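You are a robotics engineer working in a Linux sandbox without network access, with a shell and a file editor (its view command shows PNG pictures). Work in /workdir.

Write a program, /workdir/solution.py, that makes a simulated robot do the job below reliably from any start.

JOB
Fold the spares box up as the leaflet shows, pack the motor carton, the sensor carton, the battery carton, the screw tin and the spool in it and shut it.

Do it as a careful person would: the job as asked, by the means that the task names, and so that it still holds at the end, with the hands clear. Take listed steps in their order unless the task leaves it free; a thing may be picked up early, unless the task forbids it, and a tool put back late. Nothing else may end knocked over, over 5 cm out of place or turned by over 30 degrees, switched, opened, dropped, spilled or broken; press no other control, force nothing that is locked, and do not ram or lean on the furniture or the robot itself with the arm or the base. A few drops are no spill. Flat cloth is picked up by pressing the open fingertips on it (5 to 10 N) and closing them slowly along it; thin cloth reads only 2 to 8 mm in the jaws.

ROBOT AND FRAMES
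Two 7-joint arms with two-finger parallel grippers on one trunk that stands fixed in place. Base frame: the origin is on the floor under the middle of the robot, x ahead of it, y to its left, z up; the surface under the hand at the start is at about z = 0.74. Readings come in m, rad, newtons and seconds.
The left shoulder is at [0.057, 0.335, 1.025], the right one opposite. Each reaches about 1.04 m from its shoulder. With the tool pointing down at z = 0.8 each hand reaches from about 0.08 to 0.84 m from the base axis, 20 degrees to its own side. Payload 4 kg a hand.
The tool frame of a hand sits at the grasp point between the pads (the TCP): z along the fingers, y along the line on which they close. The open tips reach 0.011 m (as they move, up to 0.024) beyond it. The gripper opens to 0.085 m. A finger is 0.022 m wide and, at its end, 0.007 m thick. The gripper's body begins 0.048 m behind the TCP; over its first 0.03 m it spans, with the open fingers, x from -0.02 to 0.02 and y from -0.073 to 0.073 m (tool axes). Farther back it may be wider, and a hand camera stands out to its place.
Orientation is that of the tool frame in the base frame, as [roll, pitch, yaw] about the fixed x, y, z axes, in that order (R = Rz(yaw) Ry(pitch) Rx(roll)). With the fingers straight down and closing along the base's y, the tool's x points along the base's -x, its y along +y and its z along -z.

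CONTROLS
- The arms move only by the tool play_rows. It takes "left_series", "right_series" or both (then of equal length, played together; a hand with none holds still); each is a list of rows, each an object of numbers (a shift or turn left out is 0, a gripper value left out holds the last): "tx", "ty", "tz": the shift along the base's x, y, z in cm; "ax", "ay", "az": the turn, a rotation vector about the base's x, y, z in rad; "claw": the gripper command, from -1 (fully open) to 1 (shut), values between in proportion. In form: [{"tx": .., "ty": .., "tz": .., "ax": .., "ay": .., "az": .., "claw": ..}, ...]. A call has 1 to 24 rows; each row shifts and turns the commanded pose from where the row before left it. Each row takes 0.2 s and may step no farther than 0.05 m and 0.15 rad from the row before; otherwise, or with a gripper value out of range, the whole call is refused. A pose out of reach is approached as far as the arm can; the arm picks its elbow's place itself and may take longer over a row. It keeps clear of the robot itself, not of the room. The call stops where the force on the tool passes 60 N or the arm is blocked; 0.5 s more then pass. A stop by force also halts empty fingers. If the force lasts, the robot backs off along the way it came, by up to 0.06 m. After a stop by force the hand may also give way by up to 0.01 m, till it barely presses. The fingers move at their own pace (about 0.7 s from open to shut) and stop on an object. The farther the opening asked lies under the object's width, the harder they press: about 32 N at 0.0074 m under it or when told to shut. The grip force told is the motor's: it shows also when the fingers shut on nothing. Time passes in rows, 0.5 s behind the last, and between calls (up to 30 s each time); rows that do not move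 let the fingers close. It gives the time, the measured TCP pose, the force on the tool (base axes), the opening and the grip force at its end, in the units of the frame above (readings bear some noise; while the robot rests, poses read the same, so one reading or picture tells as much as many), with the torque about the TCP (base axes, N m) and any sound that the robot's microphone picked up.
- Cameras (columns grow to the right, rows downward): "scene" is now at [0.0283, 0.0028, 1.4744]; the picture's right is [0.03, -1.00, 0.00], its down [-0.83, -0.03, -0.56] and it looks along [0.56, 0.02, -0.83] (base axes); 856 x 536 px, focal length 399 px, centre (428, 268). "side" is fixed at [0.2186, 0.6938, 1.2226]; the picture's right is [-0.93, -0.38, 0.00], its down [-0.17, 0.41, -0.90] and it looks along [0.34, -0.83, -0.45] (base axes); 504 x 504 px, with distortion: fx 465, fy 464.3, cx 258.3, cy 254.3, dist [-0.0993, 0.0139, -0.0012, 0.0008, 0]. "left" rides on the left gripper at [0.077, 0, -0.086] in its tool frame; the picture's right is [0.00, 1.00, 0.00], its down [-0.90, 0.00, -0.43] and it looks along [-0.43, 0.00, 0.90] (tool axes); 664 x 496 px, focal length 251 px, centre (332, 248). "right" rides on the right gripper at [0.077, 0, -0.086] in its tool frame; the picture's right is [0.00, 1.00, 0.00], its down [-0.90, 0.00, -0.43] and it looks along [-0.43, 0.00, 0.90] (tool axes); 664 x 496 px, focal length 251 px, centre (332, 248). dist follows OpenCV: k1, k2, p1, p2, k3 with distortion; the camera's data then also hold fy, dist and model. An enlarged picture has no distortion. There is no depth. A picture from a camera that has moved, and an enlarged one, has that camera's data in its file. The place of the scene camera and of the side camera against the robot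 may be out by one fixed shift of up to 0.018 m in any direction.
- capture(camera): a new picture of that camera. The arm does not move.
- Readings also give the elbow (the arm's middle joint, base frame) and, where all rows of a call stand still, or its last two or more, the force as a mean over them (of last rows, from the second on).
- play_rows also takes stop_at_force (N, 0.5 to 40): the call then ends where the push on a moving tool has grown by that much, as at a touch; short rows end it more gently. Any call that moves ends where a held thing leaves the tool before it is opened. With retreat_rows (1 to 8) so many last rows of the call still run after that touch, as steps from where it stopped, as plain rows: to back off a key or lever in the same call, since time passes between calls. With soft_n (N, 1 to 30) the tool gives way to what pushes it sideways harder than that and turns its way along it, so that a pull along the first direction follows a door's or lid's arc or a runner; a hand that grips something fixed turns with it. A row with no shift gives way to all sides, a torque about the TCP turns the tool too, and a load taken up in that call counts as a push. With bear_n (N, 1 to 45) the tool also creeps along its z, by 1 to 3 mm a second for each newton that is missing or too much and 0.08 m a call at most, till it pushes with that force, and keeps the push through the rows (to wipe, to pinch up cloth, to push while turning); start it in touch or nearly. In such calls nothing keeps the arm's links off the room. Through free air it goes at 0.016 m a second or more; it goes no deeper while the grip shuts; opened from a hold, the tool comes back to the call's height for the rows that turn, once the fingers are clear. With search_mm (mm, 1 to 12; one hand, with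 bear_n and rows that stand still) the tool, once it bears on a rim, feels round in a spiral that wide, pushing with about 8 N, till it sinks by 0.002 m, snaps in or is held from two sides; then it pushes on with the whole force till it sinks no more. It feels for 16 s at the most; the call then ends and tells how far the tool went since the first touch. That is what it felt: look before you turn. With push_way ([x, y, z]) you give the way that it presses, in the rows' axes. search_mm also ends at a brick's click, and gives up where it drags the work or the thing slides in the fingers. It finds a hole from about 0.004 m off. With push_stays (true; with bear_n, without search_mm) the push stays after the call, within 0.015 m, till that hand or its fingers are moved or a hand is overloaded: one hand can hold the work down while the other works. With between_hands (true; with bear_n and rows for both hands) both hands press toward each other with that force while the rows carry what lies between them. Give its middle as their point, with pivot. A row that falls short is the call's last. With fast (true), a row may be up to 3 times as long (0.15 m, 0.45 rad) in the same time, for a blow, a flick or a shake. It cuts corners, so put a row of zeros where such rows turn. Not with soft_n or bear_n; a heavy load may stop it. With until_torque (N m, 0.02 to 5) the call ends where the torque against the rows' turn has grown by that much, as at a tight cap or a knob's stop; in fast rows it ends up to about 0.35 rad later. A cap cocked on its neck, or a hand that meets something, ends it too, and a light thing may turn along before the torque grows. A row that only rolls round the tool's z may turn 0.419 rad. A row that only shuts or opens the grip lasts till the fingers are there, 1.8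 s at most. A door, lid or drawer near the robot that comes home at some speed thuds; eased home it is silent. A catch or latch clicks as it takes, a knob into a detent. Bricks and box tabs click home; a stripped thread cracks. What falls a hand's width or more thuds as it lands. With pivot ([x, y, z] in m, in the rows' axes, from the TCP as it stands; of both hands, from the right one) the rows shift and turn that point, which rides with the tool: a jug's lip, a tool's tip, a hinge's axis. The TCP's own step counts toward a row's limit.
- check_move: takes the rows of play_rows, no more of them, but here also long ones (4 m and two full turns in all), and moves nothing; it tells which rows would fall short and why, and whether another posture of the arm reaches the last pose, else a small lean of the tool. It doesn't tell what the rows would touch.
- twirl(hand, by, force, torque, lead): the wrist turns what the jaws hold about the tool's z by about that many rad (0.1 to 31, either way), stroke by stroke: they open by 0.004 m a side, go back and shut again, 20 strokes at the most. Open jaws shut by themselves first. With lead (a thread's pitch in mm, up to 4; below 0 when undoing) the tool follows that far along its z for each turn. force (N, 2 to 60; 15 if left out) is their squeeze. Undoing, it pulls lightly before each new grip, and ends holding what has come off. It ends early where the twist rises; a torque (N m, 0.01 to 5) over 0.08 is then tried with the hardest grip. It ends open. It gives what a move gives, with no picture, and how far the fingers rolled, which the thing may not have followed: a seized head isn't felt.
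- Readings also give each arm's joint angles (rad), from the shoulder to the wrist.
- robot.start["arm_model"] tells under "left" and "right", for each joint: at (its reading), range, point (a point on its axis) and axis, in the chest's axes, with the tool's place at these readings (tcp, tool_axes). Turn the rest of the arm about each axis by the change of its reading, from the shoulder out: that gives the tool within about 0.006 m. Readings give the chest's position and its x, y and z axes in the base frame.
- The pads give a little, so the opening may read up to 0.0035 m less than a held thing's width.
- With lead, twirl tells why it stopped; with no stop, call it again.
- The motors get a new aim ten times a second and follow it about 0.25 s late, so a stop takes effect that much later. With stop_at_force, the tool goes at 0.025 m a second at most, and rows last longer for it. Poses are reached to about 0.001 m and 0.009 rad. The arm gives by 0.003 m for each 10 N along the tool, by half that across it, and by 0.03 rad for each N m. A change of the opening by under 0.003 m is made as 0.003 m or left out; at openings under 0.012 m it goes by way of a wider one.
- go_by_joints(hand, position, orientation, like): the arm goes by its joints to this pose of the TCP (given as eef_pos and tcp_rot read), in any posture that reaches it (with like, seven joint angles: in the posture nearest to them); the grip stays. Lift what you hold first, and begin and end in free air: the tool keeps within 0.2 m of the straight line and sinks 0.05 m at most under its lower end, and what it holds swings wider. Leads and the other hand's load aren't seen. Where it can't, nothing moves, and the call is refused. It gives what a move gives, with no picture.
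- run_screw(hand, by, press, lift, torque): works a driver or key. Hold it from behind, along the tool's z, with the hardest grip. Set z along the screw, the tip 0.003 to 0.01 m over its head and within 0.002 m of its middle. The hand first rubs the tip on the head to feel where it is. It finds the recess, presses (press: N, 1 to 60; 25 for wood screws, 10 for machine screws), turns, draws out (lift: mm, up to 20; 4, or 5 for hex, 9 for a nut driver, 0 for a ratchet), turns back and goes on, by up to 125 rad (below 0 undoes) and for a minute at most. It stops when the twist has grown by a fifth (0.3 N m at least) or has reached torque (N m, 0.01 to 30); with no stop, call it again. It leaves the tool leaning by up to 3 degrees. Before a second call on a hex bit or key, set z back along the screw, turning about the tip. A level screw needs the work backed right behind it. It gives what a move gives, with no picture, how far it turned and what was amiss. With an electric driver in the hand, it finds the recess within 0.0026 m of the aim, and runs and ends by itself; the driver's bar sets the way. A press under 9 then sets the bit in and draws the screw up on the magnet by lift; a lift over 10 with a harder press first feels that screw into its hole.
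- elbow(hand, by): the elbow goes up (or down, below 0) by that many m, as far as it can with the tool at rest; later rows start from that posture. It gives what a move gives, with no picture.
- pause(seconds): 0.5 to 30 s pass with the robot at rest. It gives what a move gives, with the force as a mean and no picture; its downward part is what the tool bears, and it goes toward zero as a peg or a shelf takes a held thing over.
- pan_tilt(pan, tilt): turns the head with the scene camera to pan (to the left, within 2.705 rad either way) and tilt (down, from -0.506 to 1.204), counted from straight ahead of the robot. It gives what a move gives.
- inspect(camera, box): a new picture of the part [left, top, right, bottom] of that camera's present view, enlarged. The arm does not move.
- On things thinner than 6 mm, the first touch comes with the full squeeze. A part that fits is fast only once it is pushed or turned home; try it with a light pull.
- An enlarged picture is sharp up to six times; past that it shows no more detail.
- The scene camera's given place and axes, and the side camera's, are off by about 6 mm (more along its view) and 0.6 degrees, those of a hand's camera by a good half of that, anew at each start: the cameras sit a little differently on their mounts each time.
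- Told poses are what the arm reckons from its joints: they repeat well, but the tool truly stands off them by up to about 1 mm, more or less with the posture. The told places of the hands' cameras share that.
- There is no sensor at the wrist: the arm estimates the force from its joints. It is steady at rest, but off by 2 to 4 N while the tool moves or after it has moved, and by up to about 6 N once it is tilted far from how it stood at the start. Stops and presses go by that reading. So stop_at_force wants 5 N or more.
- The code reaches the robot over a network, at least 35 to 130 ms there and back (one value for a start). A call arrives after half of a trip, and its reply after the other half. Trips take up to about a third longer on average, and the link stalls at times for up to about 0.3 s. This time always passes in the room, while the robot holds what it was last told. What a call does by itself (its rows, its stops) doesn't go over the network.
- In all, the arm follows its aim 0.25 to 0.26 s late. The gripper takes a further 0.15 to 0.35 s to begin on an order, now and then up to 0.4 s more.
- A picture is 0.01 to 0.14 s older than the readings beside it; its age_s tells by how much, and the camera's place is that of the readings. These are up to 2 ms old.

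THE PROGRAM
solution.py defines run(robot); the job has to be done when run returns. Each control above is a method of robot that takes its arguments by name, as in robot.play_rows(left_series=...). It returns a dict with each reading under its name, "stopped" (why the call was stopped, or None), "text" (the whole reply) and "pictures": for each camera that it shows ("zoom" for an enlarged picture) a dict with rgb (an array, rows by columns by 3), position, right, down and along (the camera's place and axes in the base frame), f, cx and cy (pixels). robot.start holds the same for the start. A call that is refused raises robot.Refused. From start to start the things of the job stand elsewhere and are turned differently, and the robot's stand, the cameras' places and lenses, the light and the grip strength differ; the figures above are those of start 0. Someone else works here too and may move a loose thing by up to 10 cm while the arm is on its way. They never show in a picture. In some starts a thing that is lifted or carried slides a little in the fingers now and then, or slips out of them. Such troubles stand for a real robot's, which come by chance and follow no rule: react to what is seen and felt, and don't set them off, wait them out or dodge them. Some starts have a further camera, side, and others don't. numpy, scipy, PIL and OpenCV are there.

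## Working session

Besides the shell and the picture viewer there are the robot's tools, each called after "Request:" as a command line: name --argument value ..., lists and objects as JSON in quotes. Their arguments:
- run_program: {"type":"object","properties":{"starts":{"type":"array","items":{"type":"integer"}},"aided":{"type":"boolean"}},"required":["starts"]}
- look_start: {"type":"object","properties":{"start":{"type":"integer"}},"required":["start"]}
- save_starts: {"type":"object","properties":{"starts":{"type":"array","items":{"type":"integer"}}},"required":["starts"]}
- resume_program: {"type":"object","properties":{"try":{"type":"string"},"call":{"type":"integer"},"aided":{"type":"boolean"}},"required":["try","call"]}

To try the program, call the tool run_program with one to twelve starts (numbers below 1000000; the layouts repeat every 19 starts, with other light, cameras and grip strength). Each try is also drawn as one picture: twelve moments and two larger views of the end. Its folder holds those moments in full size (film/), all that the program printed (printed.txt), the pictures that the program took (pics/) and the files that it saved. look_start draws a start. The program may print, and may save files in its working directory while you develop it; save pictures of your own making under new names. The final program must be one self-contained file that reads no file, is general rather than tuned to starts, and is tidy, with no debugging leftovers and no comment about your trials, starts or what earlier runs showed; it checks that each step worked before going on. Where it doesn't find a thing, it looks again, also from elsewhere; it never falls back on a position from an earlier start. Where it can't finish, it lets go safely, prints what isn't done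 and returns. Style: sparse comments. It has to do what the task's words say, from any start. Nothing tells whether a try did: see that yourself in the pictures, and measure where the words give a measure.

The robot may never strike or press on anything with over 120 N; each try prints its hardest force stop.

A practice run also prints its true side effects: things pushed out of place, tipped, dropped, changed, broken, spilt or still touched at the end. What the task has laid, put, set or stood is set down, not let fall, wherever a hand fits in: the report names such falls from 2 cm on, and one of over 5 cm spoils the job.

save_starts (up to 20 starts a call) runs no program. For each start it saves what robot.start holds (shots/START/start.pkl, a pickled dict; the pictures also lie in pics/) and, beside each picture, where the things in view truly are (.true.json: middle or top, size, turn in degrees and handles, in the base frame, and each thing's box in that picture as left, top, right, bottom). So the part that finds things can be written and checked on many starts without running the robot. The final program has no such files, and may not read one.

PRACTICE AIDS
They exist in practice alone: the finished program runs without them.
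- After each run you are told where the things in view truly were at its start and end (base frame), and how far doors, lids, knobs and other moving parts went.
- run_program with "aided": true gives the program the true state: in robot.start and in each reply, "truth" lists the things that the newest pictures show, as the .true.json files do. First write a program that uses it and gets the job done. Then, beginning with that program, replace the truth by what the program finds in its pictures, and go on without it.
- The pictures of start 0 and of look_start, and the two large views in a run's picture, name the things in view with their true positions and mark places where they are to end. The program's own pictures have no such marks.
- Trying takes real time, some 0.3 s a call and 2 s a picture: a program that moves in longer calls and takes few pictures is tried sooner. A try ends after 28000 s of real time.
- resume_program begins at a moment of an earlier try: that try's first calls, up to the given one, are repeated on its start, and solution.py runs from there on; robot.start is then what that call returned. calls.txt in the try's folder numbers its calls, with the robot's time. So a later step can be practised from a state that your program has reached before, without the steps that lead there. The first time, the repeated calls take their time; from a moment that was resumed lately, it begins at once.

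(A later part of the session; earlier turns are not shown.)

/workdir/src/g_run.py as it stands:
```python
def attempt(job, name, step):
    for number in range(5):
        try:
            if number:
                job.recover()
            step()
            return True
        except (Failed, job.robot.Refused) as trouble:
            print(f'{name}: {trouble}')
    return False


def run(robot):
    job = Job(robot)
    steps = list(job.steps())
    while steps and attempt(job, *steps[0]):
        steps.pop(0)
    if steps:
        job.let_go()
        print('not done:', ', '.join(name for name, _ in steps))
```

Request:
resume_program --try "057_start29" --call 217 --aided true

```text
start 29: the program ran to its end; ended at 583 s after 36 calls; force stops 0; side effects: none; picture: runs/059_start29/film.png
truly, at the start (base frame, m): spares box middle [0.506, 0.062, 0.741], turned 152.0 degrees; motor carton middle [0.758, 0.182, 0.75], turned -111.0 degrees; spares box inside top [0.505, 0.06, 0.743], turned 152.0 degrees; sensor carton middle [0.671, 0.229, 0.749], turned 1.0 degrees; battery carton middle [0.744, 0.071, 0.748], turned -54.0 degrees; screw tin middle [0.664, -0.081, 0.748], turned 34.0 degrees; spool middle [0.738, -0.157, 0.749], turned -86.0 degrees; spares box left lid wing middle [0.506, -0.164, 0.741], turned to 0.0 degrees (shut 90.0, open 0.0); spares box left back ear middle [0.561, -0.081, 0.741], turned to 0.0 degrees (shut 90.0, open 0.0); spares box lid middle [0.414, -0.112, 0.741], turned to -0.0 degrees (shut 90.0, open 0.0); alcohol bottle middle [0.503, -0.358, 0.786], turned -90.0 degrees; spares box lid flap middle [0.372, -0.192, 0.741], turned to 0.0 degrees (shut 90.0, open 0.0); spares box back wall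 middle [0.459, -0.027, 0.741], turned to -0.0 degrees (shut 90.0, open 0.0); glue remover bottle middle [0.565, -0.358, 0.777], turned -90.0 degrees; contact cleaner bottle middle [0.625, -0.358, 0.79], turned -90.0 degrees; flux bottle middle [0.442, -0.358, 0.772], turned -90.0 degrees
truly, at the end (base frame, m): spares box middle [0.517, 0.071, 0.742], turned -177.0 degrees; motor carton middle [0.758, 0.182, 0.75], turned -111.0 degrees; spares box inside top [0.518, 0.069, 0.743], turned -177.0 degrees; sensor carton middle [0.671, 0.229, 0.749], turned 1.0 degrees; battery carton middle [0.744, 0.071, 0.748], turned -54.0 degrees; screw tin middle [0.665, -0.081, 0.748], turned 34.0 degrees; spool middle [0.738, -0.157, 0.749], turned -86.0 degrees; lens fluid bottle middle [0.385, -0.358, 0.781], turned -90.0 degrees; flux bottle middle [0.442, -0.358, 0.772], turned -90.0 degrees; alcohol bottle middle [0.503, -0.358, 0.786], turned -90.0 degrees; glue remover bottle middle [0.565, -0.358, 0.777], turned -90.0 degrees; cleaning caddy middle [0.47, -0.55, 0.754], turned -90.0 degrees; contact cleaner bottle middle [0.625, -0.358, 0.79], turned -90.0 degrees; spares box lid flap middle [0.532, -0.216, 0.742], turned to 0.1 degrees (shut 90.0, open 0.0); main controller module middle [0.625, 0.547, 0.746], turned -90.0 degrees; spares box wall top middle [0.514, 0.144, 0.789], turned to 93.2 degrees (shut 90.0, open 0.0)
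truly, parts that move: spares box left lid wing turns from 90 (shut) to 0 (open) degrees: 0 at the start, 0 to 0 on the way, 0 at the end; spares box left back ear turns from 90 (shut) to 0 (open) degrees: 0 at the start, 0 to 87 on the way, 86.9 at the end; spares box lid turns from 90 (shut) to 0 (open) degrees: -0 at the start, -0 to 0.1 on the way, 0.1 at the end; spares box lid flap turns from 90 (shut) to 0 (open) degrees: 0 at the start, 0 to 0.1 on the way, 0.1 at the end; spares box back wall turns from 90 (shut) to 0 (open) degrees: -0 at the start, -0 to -0 on the way, -0 at the end; spares box right back ear turns from 90 (shut) to 0 (open) degrees: 87.8 at the start, 87.6 to 87.8 on the way, 87.6 at the end; spares box inner wall turns from 90 (shut) to 0 (open) degrees: 23.9 at the start, 23.9 to 124.2 on the way, 85.9 at the end; spares box right side turns from 90 (shut) to 0 (open) degrees: 82.8 at the start, 82.5 to 89.8 on the way, 89.8 at the end
1] L [-37 -39  89] w0 [0 1 1] fr=89 to=44 in=114 box -2 -1
   . 230 F [ 34 -67  16] w23 [-2  1  1] L [-59 -72  75] w0 [ 1 -2 -1] fr=89 to=44 in=114 box -2 -1
   . 231 F [ 34 -68  16] w23 [-3  1  0] L [-58 -72  54] w0 [-1 -2  2] fr=89 to=44 in=114 box -2 -1
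   . 232 F [ 34 -68  16] w22 [-4 -2 -2] L [-59 -72  50] w0 [ 6  4 29] fr=88 to=81 in=80 box -4 -1
   . 233 F [ 34 -68  16] w22 [-4 -2 -1] L [-60 -72  49] w0 [ 6  4 33] fr=89 to=91 in=71 box -5 -1
   . 234 F [ 35 -72  17] w20 [-1  3  2] L [-60 -73  49] w0 [ 6  5 32] fr=89 to=91 in=71 box -4 -3
   . 235 F [ 35 -73  17] w17 [ 0 -1  5] L [-60 -69  49] w0 [-2  0  6] fr=89 to=78 in=89 box -4 -4
   . 236 F [ 34 -74  17] w16 [-2 -2  6] L [-60 -70  48] w0 [ 7  9 35] fr=89 to=78 in=90 box -4 -4
   . 237 F [ 35 -75  17] w17 [-1 -3  2] L [-61 -71  48] w0 [ 6  4 33] fr=89 to=78 in=90 box -5 -4
   . 238 F [ 34 -75  17] w17 [-2 -2  2] L [-61 -72  48] w0 [ 6  3 33] fr=89 to=78 in=90 box -6 -5
   . 239 F [ 34 -75  17] w17 [-1 -2  1] L [-61 -72  48] w0 [ 6  4 33] fr=89 to=78 in=90 box -6 -5
   . 240 F [ 34 -75  17] w15 [-1 -2  4] L [-60 -68  48] w0 [-1 -3  4] fr=89 to=73 in=98 box -6 -4
   . 241 F [ 34 -75  17] w15 [-2 -3  3] L [-61 -70  47] w0 [10  8 38] fr=89 to=74 in=98 box -7 -5
   . 242 F [ 34 -76  17] w16 [-2 -4  1] L [-61 -72  47] w0 [ 8  6 37] fr=89 to=74 in=98 box -8 -5
   . 243 F [ 33 -75  17] w16 [-2 -4  1] L [-62 -72  47] w0 [ 7  5 36] fr=89 to=74 in=97 box -9 -5
   . 244 F [ 33 -75  17] w15 [-2 -4  0] L [-62 -71  47] w0 [ 7  6 36] fr=89 to=74 in=97 box -9 -5
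   . 245 F [ 34 -75  17] w10 [ 0 -3  3] L [-60 -66  47] w0 [-2  0  3] fr=90 to=71 in=109 box -9 -3
  !! 246 ['heard: click, click']
   . 246 F [ 33 -76  17] w10 [-1 -5  0] L [-61 -68  44] w0 [11 12 39] fr=90 to=82 in=98 box -10 -4
   . 247 F [ 33 -76  17] w16 [-2 -4  2] L [-62 -71  43] w0 [10  8 39] fr=90 to=95 in=86 box -11 -5
   . 248 F [ 33 -75  17] w16 [-3 -3  1] L [-62 -71  43] w0 [ 8  8 38] fr=90 to=95 in=86 box -12 -6
   . 249 F [ 34 -73  16] w15 [-1  1  0] L [-57 -68  61] w0 [ 2 -1  0] fr=89 to=93 in=86 box -12 -4
   . 250 F [ 34 -73  80] w26 [-2  1  2] L [-58 -68  61] w0 [ 2 -1  0] fr=89 to=93 in=86 box -12 -4
   . 251 F [ 110 -351  230] w26 [0 2 0] L [ 44 292 188] w0 [-1 -1  0] fr=89 to=93 in=86 box -12 -4
   . 252 F [ 110 -351  229] w26 [-1  0  0] L [ 99 489 230] w0 [-1 -2 -2] fr=89 to=93 in=86 box -12 -4
tight 252r7
9:217
END 10 call 253 x=517 y=71 ya=-177 wi-=0 be-=87 li=0 fl=0 ba=-0 fe+=90 si+=90 be+=88 wi+=0 fr=89 si-=90 to=93 in=86 fe-=90
```

```bash
cd /workdir; ls; wc -l src/*.py; cat build.py
```

```text
__pycache__
build.py
dev
geo.py
ov.py
pics
runs
shots
solution.py
src
start0
  156 src/a_model.py
  238 src/b_track.py
  150 src/c_things.py
  188 src/d_arms.py
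  288 src/e_cell.py
  381 src/f_job.py
   20 src/g_run.py
 1421 total
import sys,glob,pickle,base64,zlib
o=dict(resume='',last='99',verbose='{}',tries='1',save='1',final='0',extra='',split='0',snap=''); o.update(a.split('=',1) for a in sys.argv[1:])
src=''.join(open(f).read() for f in sorted(glob.glob('/workdir/src/[a-f]_*.py')))
if o['final']=='1': src+=open('/workdir/src/g_run.py').read()
else:
    blob=''
    if o['resume']:
        run,i=o['resume'].split(':'); raw=open(f'/workdir/runs/{run}/state{int(i):02d}.pkl','rb').read(); blob=base64.b64encode(zlib.compress(raw)).decode(); print('resume',run,'call',pickle.loads(raw)['n'])
    src+=f"RESUME={blob!r}\nLAST={o['last']}\nVERBOSE={o['verbose']}\nTRIES={o['tries']}\nSAVE={o['save']}\nSPLIT={o['split']}\nSNAP={o['snap']!r}\n"+open('/workdir/dev/dbg.py').read()+(open(o['extra']).read() if o['extra'] else '')
open('/workdir/solution.py','w').write(src); compile(src,'solution.py','exec')
```

```bash
cd /workdir; cat src/a_model.py src/b_track.py
```

```text
"""Fold the spares box, pack the five spares in it and shut it.

Lengths are in mm and angles in degrees. The world frame is the base frame, moved up to the table top.
The box frame lies in the middle of the box's floor: x toward the robot, y toward the lid.
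Hand F works on the front wall's side of the box, hand L on the lid's side.
"""
import re
from collections import namedtuple
from functools import partial

import cv2
import numpy as np
from scipy.spatial import cKDTree
from scipy.spatial.transform import Rotation

X, Y, Z = np.eye(3)
TABLE = 740 * Z
SIGNS = {'+': 1, '-': -1}


class Failed(Exception):
    pass


def sin(a):
    return np.sin(np.radians(a))


def cos(a):
    return np.cos(np.radians(a))


def norm(v):
    return np.linalg.norm(v, axis=-1)


def unit(v):
    v = np.asarray(v, float)
    return v / (norm(v)[..., None] + 1e-12)


def turn(v):
    return Rotation.from_rotvec(np.asarray(v, float), degrees=True).as_matrix()


def wrap(a, period=360):
    return (a + period / 2) % period - period / 2


def grid(xs, ys, zs):
    return np.stack(np.meshgrid(xs, ys, zs, indexing='ij'), -1).astype(float)


# ---------------------------------------------------------------- the blank

CARD = 1.5
SIDE, END, WALL = 91.5, 76.7, 48.0
EAR, TOP, INNER = 73.2, 6.6, 45.0
LID, LID_SIDE, FLAP, WING = 143.0, 87.1, 39.3, 40.0
LID_END = END + WALL + LID


class Panel:
    """A convex panel in the flat blank. A corner (x, y, 1) begins a cut edge, (x, y, 0) a crease."""

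    def __init__(self, name, parent, hinge, outward, corners):
        self.name, self.parent = name, parent
        self.hinge, self.outward = np.array([*hinge, CARD]), outward
        self.axis = np.cross(outward, Z)
        corners = np.array(corners, float)
        self.outline = corners[:, :2]
        ends = np.roll(self.outline, -1, 0)
        normals = unit((ends - self.outline) @ [[0, -1], [1, 0]])
        self.normals = normals * np.sign(((self.outline - self.outline.mean(0)) * normals).sum(1))[:, None]
        self.limits = (self.outline * self.normals).sum(1)
        rim = []
        for a, b, n, cut in zip(self.outline, ends, self.normals, corners[:, 2]):
            count = int(norm(b - a) / 5)
            rim += [[*(a + (b - a) * (i + .5) / count), CARD, *n, 0, cut] for i in range(count)]
        self.rim = np.array(rim)
        inside = grid(np.arange(-140, 140, 10), np.arange(-180, 310, 10), CARD).reshape(-1, 3)
        self.points = np.r_[self.rim[:, :3], inside[self.outside(inside) < 0]]

    def outside(self, flat):
        return (flat[..., :2] @ self.normals.T - self.limits).max(-1)


def make_panels():
    def band(name, parent, y0, y1, x0, x1, sides=1, last=0):
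        corners = [(x0, y0, sides), (x1, y1, last), (-x1, y1, sides), (-x0, y0, 0)]
        return Panel(name, parent, (0, y0), np.sign(y1) * Y, corners)

    top = -END - WALL
    panels = [band('floor', None, -END, END, SIDE, SIDE, sides=0),
              band('front', 'floor', -END, top, 92.3, 92.3),
              band('top', 'front', top, top - TOP, 88.4, 88.4),
              band('inner', 'top', top - TOP, top - TOP - INNER, 88.4, 85.9, last=1),
              band('back', 'floor', END, END + WALL, 91.5, 91.5),
              band('lid', 'back', END + WALL, LID_END, LID_SIDE, LID_SIDE, sides=0),
              band('flap', 'lid', LID_END, LID_END + FLAP, 82, 70, last=1)]
    for s, g in SIGNS.items():
        def sided(name, parent, hinge, outward, corners):
            panels.append(Panel(name + s, parent, (g * hinge[0], hinge[1]), outward,
                                [(g * x, y, cut) for x, y, cut in corners]))
        sided('side', 'floor', (SIDE, 0), g * X,
              [(SIDE, -EAR, 0), (SIDE + WALL, -EAR, 1), (SIDE + WALL, EAR, 0), (SIDE, EAR, 0)])
        for name, v, end in (('front ear', -1, 132.2), ('back ear', 1, 128.8)):
            sided(name, 'side' + s, (0, v * EAR), v * Y,
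                  [(94.3, v * EAR, 1), (94.3, v * end, 1), (127, v * end, 1), (137.5, v * (end - 20), 1),
                   (137.5, v * EAR, 0)])
        sided('wing', 'lid', (LID_SIDE, 0), g * X,
              [(LID_SIDE, 131, 1), (95, 132.5, 1), (102, 137, 1), (110, 145.5, 1), (118.5, 159, 1), (127, 174, 1),
               (127, 245.5, 1), (LID_SIDE, 260.5, 0)])
        sided('tab', 'inner', (0, 0), -Y, [(32.5, -175, 0), (33.5, -179.2, 1), (66.5, -179.2, 0), (67.5, -175, 0)])
    return {p.name: p for p in panels}


PANELS = make_panels()
CREASES = [n for n in PANELS if n != 'floor' and not n.startswith('tab')]
CAMERAS = ('scene', 'left', 'right')
POSE = ('x', 'y', 'yaw')


def box_frame(state):
    axes = turn(Z * state['yaw'])
    if axes[0, 0] > 0:
        axes = axes * [-1, 1, 1]
    return axes, np.array([state['x'], state['y'], 0.])


def panel_frames(state):
    frames = {}
    for name, p in PANELS.items():
        if p.parent is None:
            frames[name] = box_frame(state)
        else:
            axes, origin = frames[p.parent]
            fold = turn(p.axis * state.get(name, 0))
            frames[name] = axes @ fold, origin + axes @ (p.hinge - fold @ p.hinge)
    return frames


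def in_box(state, points):
    axes, origin = box_frame(state)
    return (points - origin) @ axes


def blank_distance(state, points):
    flat = in_box(state, points)
    return np.min([p.outside(flat) for p in PANELS.values()], 0)


def card_points(state):
    return np.concatenate([origin + PANELS[n].points @ axes.T for n, (axes, origin) in panel_frames(state).items()])


# ---------------------------------------------------------------- seeing the box

def white(logs):
    light = logs.mean(-1)
    return np.median(logs[light >= np.percentile(light, 92)], 0)


class View:
    """A picture. 'links' are capsules around the arms, which hide what lies behind them."""

    def __init__(self, camera, picture, links=()):
        self.camera, self.links, self.mounts = camera, links, [camera]
        self.rgb = np.asarray(picture['rgb'], np.float32)
        self.told_place = np.array(picture['position']) * 1000 - TABLE
        self.told_axes = np.array([picture['right'], picture['down'], picture['along']]).T
        self.f, self.centre = picture['f'], np.array([picture['cx'], picture['cy']]) - .5
        self.size = np.array(self.rgb.shape[1::-1])
        soft = cv2.GaussianBlur(self.rgb, (0, 0), .7)
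        self.level = np.minimum(soft[..., 1], soft[..., 2])
        self.teal = self.level - soft[..., 0] - np.maximum(0, abs(soft[..., 1] - soft[..., 2]) - .2 * self.level)
        cast = white(np.log(self.rgb[::4, ::4] + 15))
        self.cast = np.clip(cast - cast.mean(), -.12, .12)
        self.mount({})

    def mount(self, state):
        error = np.array([sum(state.get((m, i), 0.) for m in self.mounts) for i in range(6)])
        self.place = self.told_place + self.told_axes @ error[:3]
        self.axes = self.told_axes @ turn(error[3:])
        return self

    def project(self, points):
        q = (np.asarray(points, float) - self.place) @ self.axes
        return self.centre + self.f * q[..., :2] / np.maximum(q[..., 2:], 1)

    def rays(self, pixels):
        q = (np.asarray(pixels, float) - self.centre) / self.f
        return unit(np.concatenate([q, np.ones_like(q[..., :1])], -1) @ self.axes.T)

    def ground(self, pixels, height=0):
        rays = self.rays(pixels)
        return self.place + rays * ((height - self.place[2]) / rays[..., 2:])

    def read(self, image, pixels):
        return cv2.remap(image, np.asarray(pixels, np.float32), None, cv2.INTER_LINEAR)

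    def logs(self, points):
        """The colours at the points, in log units and without the camera's cast."""
        return np.log(self.read(self.rgb, self.project(points)) + 15) - self.cast

    def shows(self, points):
        shape, points = np.shape(points)[:-1], np.reshape(points, (-1, 3))
        pixels = self.project(points)
        seen = ((pixels > 3) & (pixels < self.size - 4)).all(-1)
        rays, depth = unit(points - self.place), norm(points - self.place)
        for a, b, radius in self.links:
            for ball in np.linspace(a, b, int(norm(b - a) / radius * 1.5) + 2) - self.place:
                along = np.clip(rays @ ball, 0, depth)
                seen &= ball @ ball - 2 * along * (rays @ ball) + along ** 2 > radius ** 2
        return seen.reshape(shape)


class Edges:
    """The borders of teal faces that a view should show, if the box is in the given state."""

    def __init__(self, view, state, names=PANELS):
        self.view = view.mount(state)
        frames = panel_frames(state)
        face = {n: CARD * np.sign((view.place - o) @ a[:, 2] - CARD) for n, (a, o) in frames.items()}
        self.names = list(names)
        self.owner = np.concatenate([[i] * len(PANELS[n].rim) for i, n in enumerate(self.names)])
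        rim = np.concatenate([PANELS[n].rim for n in self.names])
        lift = np.array([face[n] for n in self.names])[self.owner, None] * Z
        self.flat = rim[:, :3] + lift
        points = self.place(frames, self.flat)
        self.pixels = view.project(points)
        along = view.project(self.place(frames, self.flat + np.cross(Z, rim[:, 3:6]))) - self.pixels
        across = unit(along @ [[0, -1], [1, 0]])
        inward = view.project(self.place(frames, self.flat - 10 * rim[:, 3:6])) - self.pixels
        breadth = (inward * across).sum(1)
        self.normals = -across * np.sign(breadth)[:, None]
        cut = ((view.project(self.place(frames, self.flat - 2 * lift)) - self.pixels) * self.normals).sum(1)

        def first_face(pixels):
            rays, nearest = view.rays(pixels), np.full(len(pixels), np.inf)
            for n, (axes, origin) in frames.items():
                eye, way = (view.place - origin) @ axes, rays @ axes
                t = (CARD + face[n] - eye[2]) / (way[:, 2] + 1e-12)
                hit = (t > 0) & (PANELS[n].outside(eye + t[:, None] * way) < .4)
                nearest = np.where(hit, np.minimum(nearest, t), nearest)
            return nearest

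        depth = norm(points - view.place)
        visible = (first_face(self.pixels) > depth - 1.5) & view.shows(points)
        inner, near, outer = (np.isfinite(first_face(self.pixels + k * self.normals)) for k in (-3, 1.2, 3))
        keep = visible & inner & (~(near | outer) | ((rim[:, 6] > 0) & (cut > 1.2)))
        self.weight = np.where(rim[keep, 6] > 0, 1, .4)
        self.owner, self.flat = self.owner[keep], self.flat[keep]
        self.pixels, self.normals = self.pixels[keep], self.normals[keep]

    def place(self, frames, flat):
        axes, origins = (np.array([frames[n][i] for n in self.names])[self.owner] for i in (0, 1))
        return np.einsum('nij,nj->ni', axes, flat) + origins

    def search(self, span):
        """How far out, in pixels, the teal really ends at each border point, and whether it does."""
        if not len(self.pixels):
            return np.zeros(0), np.zeros(0, bool)
        steps = np.arange(-span - 2, span + 2.1, .5)
        line = self.pixels[:, None] + steps[:, None] * self.normals[:, None]
        sideways = (self.normals @ [[0, -1], [1, 0]])[:, None]
        teal = np.mean([self.view.read(self.view.teal, line + k * sideways) for k in (-1.2, 0, 1.2)], 0)
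        inside, level = teal[:, :-8], self.view.read(self.view.level, line)[:, :-8]
        drop = (inside - teal[:, 8:]) / np.maximum(inside, 12)
        valid = (inside > .22 * level + 4) & (drop > .35)
        slope = (teal[:, 2:-6] - teal[:, 6:-2]) / np.maximum(inside, teal.max(1, keepdims=True) / 2 + 6)
        steps, rows = steps[4:-4], np.arange(len(teal))
        peak = np.zeros_like(valid)
        peak[:, 1:-1] = (slope[:, 1:-1] >= slope[:, :-2]) & (slope[:, 1:-1] > slope[:, 2:])
        best = np.argmax((valid & peak) * np.minimum(slope, .5) * np.exp(-(steps / span) ** 2), 1)
        found = (valid & peak)[rows, best]
        best = np.clip(best, 1, len(steps) - 2)
        a, b, c = (slope[rows, best + k] for k in (-1, 0, 1))
        return steps[best] + .25 * np.clip((a - c) / np.minimum(a - 2 * b + c, -1e-6), -1, 1), found

    def support(self, span):
        offset, found = self.search(span)
        return found * np.exp(-(offset / span * 1.3) ** 2)


def fit(views, state, spread, spans=(9, 6, 4, 3, 2), names=PANELS):
    """Moves the entries of the state that are named in 'spread' till the box's borders match the views."""
    keys, sigma = list(spread), np.array(list(spread.values()), float)
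    value = np.array([state.get(k, 0.) for k in keys])
    start = value * [isinstance(k, str) for k in keys]

    def full(v):
        return {**state, **dict(zip(keys, v))}

    for span in spans:
        edges = [Edges(view, full(value), names) for view in views]
        offset, found = (np.concatenate(part) for part in zip(*(e.search(span) for e in edges)))
        weight = found * np.concatenate([e.weight for e in edges])

        def error(v):
            s = full(v)
            frames = panel_frames(s)
            return np.concatenate([((e.view.mount(s).project(e.place(frames, e.flat)) - e.pixels) * e.normals).sum(1)
                                   for e in edges]) - offset

        base = error(value)
        slopes = np.array([(error(value + .01 * step) - base) * 100 for step in np.eye(len(keys))]).T
        change = np.zeros(len(keys))
        for scale in np.geomspace(span, span / 5, 6):
            w = .3 * weight / (1 + ((base + slopes @ change) / scale) ** 2) ** 2
            change = np.linalg.solve((slopes.T * w) @ slopes + np.diag(sigma ** -2),
                                     (start - value) / sigma ** 2 - slopes.T @ (w * base))
        value = value + change
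    return full(value)


def agreement(views, state):
    support = np.concatenate([Edges(view, state).support(5) for view in views])
    return support.sum() / (len(support) + 5)


def with_children(names):
    names = list(names)
    for n, p in PANELS.items():
        if p.parent in names and n not in names:
            names.append(n)
    return names


GRID_STEP = 2.5
GRID = grid(np.arange(120, 950, GRID_STEP), np.arange(-620, 620, GRID_STEP), 0)[:, :, 0]


def silhouette(view, shapes):
    """The cells of GRID that convex shapes cover or hide in the view."""
    mask = np.zeros(GRID.shape[:2], np.uint8)
    for corners in shapes:
        cells = (view.ground(view.project(corners)) - GRID[0, 0])[:, 1::-1] / GRID_STEP
        cv2.fillConvexPoly(mask, cv2.convexHull(np.rint(cells).astype(np.int32)), 1)
    return mask > 0


def box_shapes(state):
    return [origin + PANELS[n].outline @ axes[:, :2].T for n, (axes, origin) in panel_frames(state).items()]


def teal_cells(view):
    pixels = view.project(GRID)
    return view.read(view.teal, pixels) > .22 * view.read(view.level, pixels) + 4


def scan(view, state, crease, low, high):
    """The state with the likeliest angle for a crease."""
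    teal, shown = teal_cells(view.mount(state)), view.shows(GRID)

    def score(option):
        wrong = (silhouette(view, box_shapes(option)) ^ teal) & shown
        return (Edges(view, option).support(4) - .3).sum() - .06 * wrong.sum()

    return max(({**state, crease: angle} for angle in range(low, high + 1)), key=score)


def find_box(view, state, yaws):
    teal = teal_cells(view)
    contours = cv2.findContours(teal.astype(np.uint8), cv2.RETR_EXTERNAL, cv2.CHAIN_APPROX_SIMPLE)[0]
    outline = max(contours, key=cv2.contourArea, default=None)
    if outline is None or cv2.contourArea(outline) * GRID_STEP ** 2 < 20000:
        raise Failed('the box is not in view')
    teal = cv2.drawContours(np.zeros(teal.shape, np.uint8), [outline], 0, 1, -1) > 0
    middle, options = GRID[teal].mean(0), []
    for yaw in yaws:
        option = {**state, 'x': middle[0], 'y': middle[1], 'yaw': yaw}
        for _ in range(3):
            model = silhouette(view, box_shapes(option))
            option['x'], option['y'], _ = [option['x'], option['y'], 0] + middle - GRID[model].mean(0)
        options.append(((model ^ teal).sum(), option))
    return min(options, key=lambda o: o[0])[1]


def calibrate(scene, hand_views, state):
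    """The flat blank, seen from several sides, tells its own place and how each camera sits on its mount."""
    def mount(name, shift, angle):
        return {(name, i): angle if i > 2 else shift for i in range(6)}

    pose = dict.fromkeys(POSE, 30)
    state = fit(hand_views, state, pose, (22, 14, 9))
    state = fit([scene], state, mount('scene', 12, .45), (36, 24, 14, 9))
    spread = {**pose, **mount('scene', 12, .45), **mount('left', 3, .25), **mount('right', 3, .25)}
    for number, view in enumerate(hand_views):
        view.mounts = [view.camera, number]
        spread.update(mount(number, .6, .08))
    return fit([scene, *hand_views], state, spread, (12, 9, 6, 4, 3, 2))
```

```bash
cd /workdir; cat src/c_things.py src/d_arms.py
```

```text
# ---------------------------------------------------------------- seeing the spares and the table

def ramp(value, low, high):
    return np.clip((value - low) / (high - low), 0, 1)


def tint(high, low):
    """Tells where in a picture, given in log units, the channels 'high' all exceed the channels 'low'."""
    def colour(logs):
        strength = np.min([logs[..., a] - logs[..., b] for a, b in zip(high, low)], 0)
        return ramp(strength / np.maximum(cv2.dilate(strength, np.ones((9, 9))), .3), .2, .55)
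    return colour


def silver(logs):
    return (1 - ramp(np.ptp(logs - white(logs), axis=-1), .2, .45)) * ramp(logs.mean(-1), 4.4, 4.8)


def red(logs):
    return ramp(logs[..., 0] - logs[..., 1:].max(-1), .3, .8)


def black(logs):
    return ramp(logs[..., 1:].max(-1) - logs[..., 0], -.7, -.25) * ramp(-logs.max(-1), -5, -4.65)


def edge_map(logs):
    """Crests of the gradient, as complex numbers of twice their angle: both sides of an edge count alike."""
    rows, columns = np.gradient(cv2.GaussianBlur(logs, (0, 0), .6), axis=(0, 1))
    power = (rows ** 2 + columns ** 2).sum(-1)
    return ((rows + 1j * columns) ** 2).sum(-1) / (cv2.dilate(power, np.ones((3, 3))) + .03 ** 2)


Match = namedtuple('Match', 'score place yaw lie')


class Lie:
    """A way in which a spare can lie: its size, an outline on its top, and the colours at distances out from that."""

    def __init__(self, size, outline, colours):
        self.length, self.width, self.height = size
        self.round = self.length == self.width
        if self.round:
            self.normals = np.array([[cos(a), sin(a), 0] for a in range(0, 360, 6)])
            self.edge = self.normals * outline[0] / 2
        else:
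            half = np.array([*outline, 0]) / 2
            sides = [(g * n, t * (t @ half - 2)) for n, t in ((X, Y), (Y, X)) for g in (1, -1)]
            self.edge = np.concatenate([n * half + np.linspace(-t, t, 15) for n, t in sides])
            self.normals = np.repeat([n for n, _ in sides], 15, 0)
        self.colours = colours

    def match(self, view, middle, span):
        steps = np.arange(-span - 40, span + 41)
        logs = view.logs(grid(steps, steps, 0)[:, :, 0] + middle + self.height * Z)
        edges = edge_map(logs)
        rings = [(offset, colour(logs)) for offset, colour in self.colours.items()]
        if min(image.sum() for _, image in rings) < len(self.edge):
            return Match(0, middle, 0, self)

        def score(yaw, mean):
            edge, normals = ((p @ turn(Z * yaw).T)[:, :2] for p in (self.edge, self.normals))
            double = (normals @ [1, 1j]) ** 2
            total = mean(edges.real, edge, double.real) + mean(edges.imag, edge, double.imag)
            for offset, image in rings:
                total *= mean(image, edge + offset * normals, abs(double))
            return total

        def everywhere(image, offsets, weights):
            kernel = np.zeros((81, 81), np.float32)
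            np.add.at(kernel, tuple(np.rint(offsets + 40).astype(int).T), weights / len(offsets))
            return cv2.filter2D(image, -1, kernel)[40:-40, 40:-40]

        def nearby(image, offsets, weights):
            return view.read(image, (spots[:, None] + offsets + 40)[..., ::-1]) @ weights / len(offsets)

        scores = np.array([score(yaw, everywhere) for yaw in range(0, 1 if self.round else 180, 6)])
        k, i, j = np.unravel_index(scores.argmax(), scores.shape)
        spots = grid(i + np.arange(-1.5, 1.6, .25), j + np.arange(-1.5, 1.6, .25), 0).reshape(-1, 3)[:, :2]
        yaws = [0] if self.round else 6 * k + np.arange(-5, 5.1, .5)
        scores = np.array([score(yaw, nearby) for yaw in yaws])
        weights = np.maximum(scores - .95 * scores.max(), 0) + 1e-12
        place = middle + [*np.average(spots, 0, weights.sum(0)) - span, 0]
        return Match(scores.max(), place, np.average(yaws, 0, weights.sum(1)), self)


class Spare:
    """A spare lies label up, unless it has fallen. 'slot' is its place on the box's floor."""

    def __init__(self, name, size, colour, label, slot, label_colours=None):
        self.name, self.slot = name, np.array([*slot, 2 * CARD])
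        length, width, height = size
        self.lies = [Lie(size, label, label_colours or {1.3: colour}),
                     Lie(size, (length - .5, width - .5), {-1.3: colour})]
        if length != width:
            self.lies.append(Lie((length, height, width), (length, height), {-1.8: colour}))
        self.place, self.yaw, self.lie, self.fallen = None, 0, self.lies[0], False

    def match(self, view, middle, span):
        """The best match within 'span' of 'middle'."""
        return max((lie.match(view, middle, span) for lie in self.lies[:2 + self.fallen]), key=lambda m: m.score)

    def points(self):
        lie, steps = self.lie, np.linspace(-.5, .5, 9)
        foot = lie.normals[::3] * lie.width / 2 if lie.round else grid(steps * lie.length, steps[::2] * lie.width, 0)
        foot = self.place + foot.reshape(-1, 3) @ turn(Z * self.yaw).T
        return np.r_[foot, foot + lie.height * Z]


def make_spares():
    return [Spare('motor carton', (62, 28, 20), tint((0, 1), (2, 2)), (56.5, 23), (38, -27)),
            Spare('sensor carton', (52, 30, 18), tint((0, 2), (1, 1)), (47, 25), (-50, 29)),
            Spare('battery carton', (56, 34, 17), tint((1, 2), (0, 1)), (51, 29), (-42, -24)),
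            Spare('screw tin', (38, 38, 17), silver, (32.5, 32.5), (57, 28), {-1.8: silver}),
            Spare('spool', (42, 42, 18), black, (31.5, 31.5), (7, 33), {-1.8: red, 2.2: black})]


def morph(mask, operation, rows, columns):
    return cv2.morphologyEx(mask.astype(np.uint8), operation, np.ones((rows, columns))) > 0


def free_distance(taken):
    return cv2.distanceTransform((~taken).astype(np.uint8), cv2.DIST_L2, 5) * GRID_STEP


class Table:
    """The table's front edge, the joints between its tops, and what stands on it apart from the known shapes."""

    def __init__(self, view, shapes):
        logs = view.logs(GRID)
        light = cv2.GaussianBlur(logs.mean(-1), (0, 0), .8)
        hue = cv2.GaussianBlur(logs - logs.mean(-1, keepdims=True), (0, 0), 1)
        middle = abs(GRID[0, :, 1]) < 350
        self.edge = GRID[2 + np.argmax(np.median((light[4:124] - light[:120])[:, middle], 1)), 0, 0]
        known = morph(silhouette(view, shapes), cv2.MORPH_DILATE, 9, 9)
        self.top = (GRID[..., 0] > self.edge + 10) & view.shows(GRID)
        bare = middle & (GRID[..., 0] < 800) & self.top & ~known
        marked = (norm(hue - np.median(hue[bare], 0)) > .2) | (light < np.median(light[bare]) - .7)
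        marked |= cv2.morphologyEx(light, cv2.MORPH_GRADIENT, np.ones((3, 3))) > .12
        marked &= self.top & ~known
        thin = marked & ~morph(marked, cv2.MORPH_OPEN, 1, 9)
        seam = thin.sum(0) > .5 * (self.top & ~known).sum(0) + 10
        self.seams = GRID[0, seam, 1]
        marked &= ~morph(seam[None], cv2.MORPH_DILATE, 1, 7)
        _, labels, stats, _ = cv2.connectedComponentsWithStats(marked.astype(np.uint8))
        self.taken = morph(marked & (stats[labels, 4] > 40), cv2.MORPH_CLOSE, 15, 15)
        border = GRID[self.taken & ~morph(self.taken, cv2.MORPH_ERODE, 3, 3)][::2]
        self.points = np.concatenate([border + Z * z for z in range(10, 111, 20)])


# ---------------------------------------------------------------- the arms

OPEN = 85.2
WRIST = 309.5
Pose = namedtuple('Pose', 'place axes width')


def reach(width):
    """How far the fingertips stand beyond the TCP."""
    return np.sqrt(57.15 ** 2 - (width / 2 - 4.9) ** 2) - 32.04 - .9 * (1 - width / OPEN)


def lean(way, angle):
    """The direction of the fingers when the hand's body leans that way."""
    return -Z * cos(angle) - unit(way) * sin(angle)


def tilt(z):
    axis = np.cross(-Z, z)
    return turn(unit(axis) * np.degrees(np.arctan2(norm(axis), -z[2])))


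def difference(start, end):
    return end.place - start.place, Rotation.from_matrix(end.axes @ start.axes.T).as_rotvec(degrees=True)


def clearance(poses, obstacles):
    """The least gap between the gripper, taken as a few balls, and a tree of points."""
    gaps = []
    for place, axes, width in poses:
        end = reach(width)
        balls = [(0, 0, -70, 42), (0, 0, -130, 55), (0, 0, -200, 55), (70, 0, -90, 32)]
        for g in (1, -1):
            balls += [(5, g * (width / 2 + 6), end - 7, 7), (-5, g * (width / 2 + 6), end - 7, 7),
                      (0, g * (width / 2 + 6), end - 24, 11), (0, g * (width / 2 + 9), end - 46, 14),
                      (0, g * (width / 4 + 32), -45, 20)]
        balls = np.array(balls)
        gaps.append((obstacles.query(place + balls[:, :3] @ axes.T)[0] - balls[:, 3]).min())
    return min(gaps)


class Hand:
    """A hand's swing tells where its camera stands: 0 toward the robot, 90 inward, 180 away, 270 outward."""

    def __init__(self, arms, name, side):
        self.arms, self.name, self.side = arms, name, side
        self.shoulder = np.array([60, 335 * side, 285.])
        self.aim = self.measured()

    def reading(self, key):
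        return np.array(self.arms.reply[f'{self.name}_{key}'], float)

    def measured(self):
        return Pose(self.reading('eef_pos') * 1000 - TABLE,
                    Rotation.from_euler('xyz', self.reading('tcp_rot')).as_matrix(), self.reading('width') * 1000)

    def settle(self):
        self.aim = self.measured()._replace(width=self.aim.width)

    def tips(self):
        place, axes, width = self.measured()
        return place + axes[:, 2] * reach(width)

    def holds(self):
        return self.reading('finger_force') > 5

    def links(self):
        place, axes, width = self.measured()
        elbow, wrist = self.reading('elbow') * 1000 - TABLE, place - WRIST * axes[:, 2]
        return [(self.shoulder, elbow, 70), (elbow, wrist, 60), (wrist, place - 90 * axes[:, 2], 58),
                (place + axes @ [0, 0, -105], place + axes @ [70, 0, -95], 36),
                *((place + axes @ [0, g * (width / 4 + 30), -55], place + axes @ [0, g * (width / 2 + 5), 12], 19)
                  for g in (1, -1))]

    def heading(self, swing):
        return np.array([-cos(swing), -self.side * sin(swing), 0])

    def pose(self, tips, z, swing, width, finger=None):
        """'tips' lies midway between the fingertips, or at the pad's end of the finger on the given side."""
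        x = tilt(z) @ self.heading(swing)
        y = np.cross(z, x)
        place = tips - reach(width) * z
        if finger is not None:
            place = place - y * np.sign(y @ finger) * width / 2
        return Pose(place, np.c_[x, y, z], width)

    def reaches(self, pose):
        return 275 < norm(pose.place - WRIST * pose.axes[:, 2] - self.shoulder) < 715

    def swing_toward(self, way):
        return (np.degrees(np.arctan2(-self.side * way[1], -way[0])) + 35) % 360 - 35

    def swing(self, pose):
        return self.swing_toward(tilt(pose.axes[:, 2]).T @ pose.axes[:, 0])

    def route(self, goal, height):
        ends = []
        for pose in (self.aim, goal):
            tips = pose.place + reach(pose.width) * pose.axes[:, 2]
            ends.append(np.r_[tips[:2], max(tips[2], height), pose.axes[:, 2], self.swing(pose)])
        steps = np.linspace(*ends, int(max(abs(ends[1][6] - ends[0][6]) / 8, norm(ends[1][:3] - ends[0][:3]) / 46)) + 2)
        widths = [self.aim.width] + [goal.width] * (len(steps) - 1)
        return [self.pose(v[:3], unit(v[3:6]), v[6], w) for v, w in zip(steps, widths)] + [goal]

    def course(self, poses, step):
        """One pose for each row."""
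        course = [self.aim]
        for pose in poses:
            shift, twist = difference(course[-1], pose)
            count = int(max(norm(shift) / step, norm(twist) / min(8.4, step / 1.57))) + 1
            course += [Pose(pose.place - shift * k, turn(-twist * k) @ pose.axes, pose.width)
                       for k in np.arange(count)[::-1] / count]
        return course[1:]

    def rows(self, course):
        rows = []
        for pose in course:
            shift, twist = difference(self.aim, pose)
            values = *shift / 10, *np.radians(twist), np.clip(1 - 2 * pose.width / OPEN, -1, 1)
            rows.append(dict(zip(('tx', 'ty', 'tz', 'ax', 'ay', 'az', 'claw'), map(float, values))))
            self.aim = pose
        return rows

    def go(self, poses, step=40, **options):
        return self.arms.move({self: poses}, step, **options)

    def shifted(self, shift):
        return self.aim._replace(place=self.aim.place + shift)

    def set_width(self, width):
        self.go([self.aim._replace(width=width)])

    def touch(self, depth, force=6):
        if not self.go([self.shifted(-(depth + 8) * Z)], stop_at_force=force)['stopped']:
            raise Failed('nothing was felt under the hand')
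        return self.aim.place[2]

    def bear(self, force, shift=0):
        self.go([self.shifted(shift * k) for k in (0, 0, 0, 0, 1, 1, 1)],
                bear_n=force, push_stays=True, push_way=[0, 0, -1])

    def rise(self, height):
        self.settle()
        self.go([self.shifted(height * Z)])
        self.settle()


class Arms:
    def __init__(self, robot):
        self.robot, self.reply, self.clicks, self.grasp = robot, robot.start, 0, None
        self.hands = Hand(self, 'left', 1), Hand(self, 'right', -1)

    def note(self, reply):
        self.reply = reply
        self.clicks += sum(line.count('click') for line in reply['text'].split('\n') if line.startswith('heard'))
        return reply

    def move(self, ways, step=40, **options):
        courses = {hand: hand.course(poses, step) for hand, poses in ways.items()}
        count = max(map(len, courses.values()))
        for course in courses.values():
            course += course[-1:] * (count - len(course))
        for first in range(0, count, 24):
            reply = self.note(self.robot.play_rows(**options, **{
                hand.name + '_series': hand.rows(course[first:first + 24]) for hand, course in courses.items()}))
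            short = re.search('.*short by.*', reply['text'])
            if short or reply['stopped']:
                break
        if short or reply['stopped'] or 'bear_n' in options:
            for hand in courses:
                hand.settle()
        if short:
            raise Failed(short[0])
        slid = re.search(r'row (\d+).*left the tool', reply['stopped'] or '')
        if slid and not self.grasp:
            done = min(first + int(slid[1]), count - 1)
            return self.move({hand: course[done:] for hand, course in courses.items()}, step * 1.01, **options)
        if reply['stopped'] and (slid or 'stop_at_force' not in options):
            raise Failed(reply['stopped'])
        return reply

    def wait(self, seconds):
        self.note(self.robot.pause(seconds=seconds))

    def links(self):
        return [link for hand in self.hands for link in hand.links()]
```

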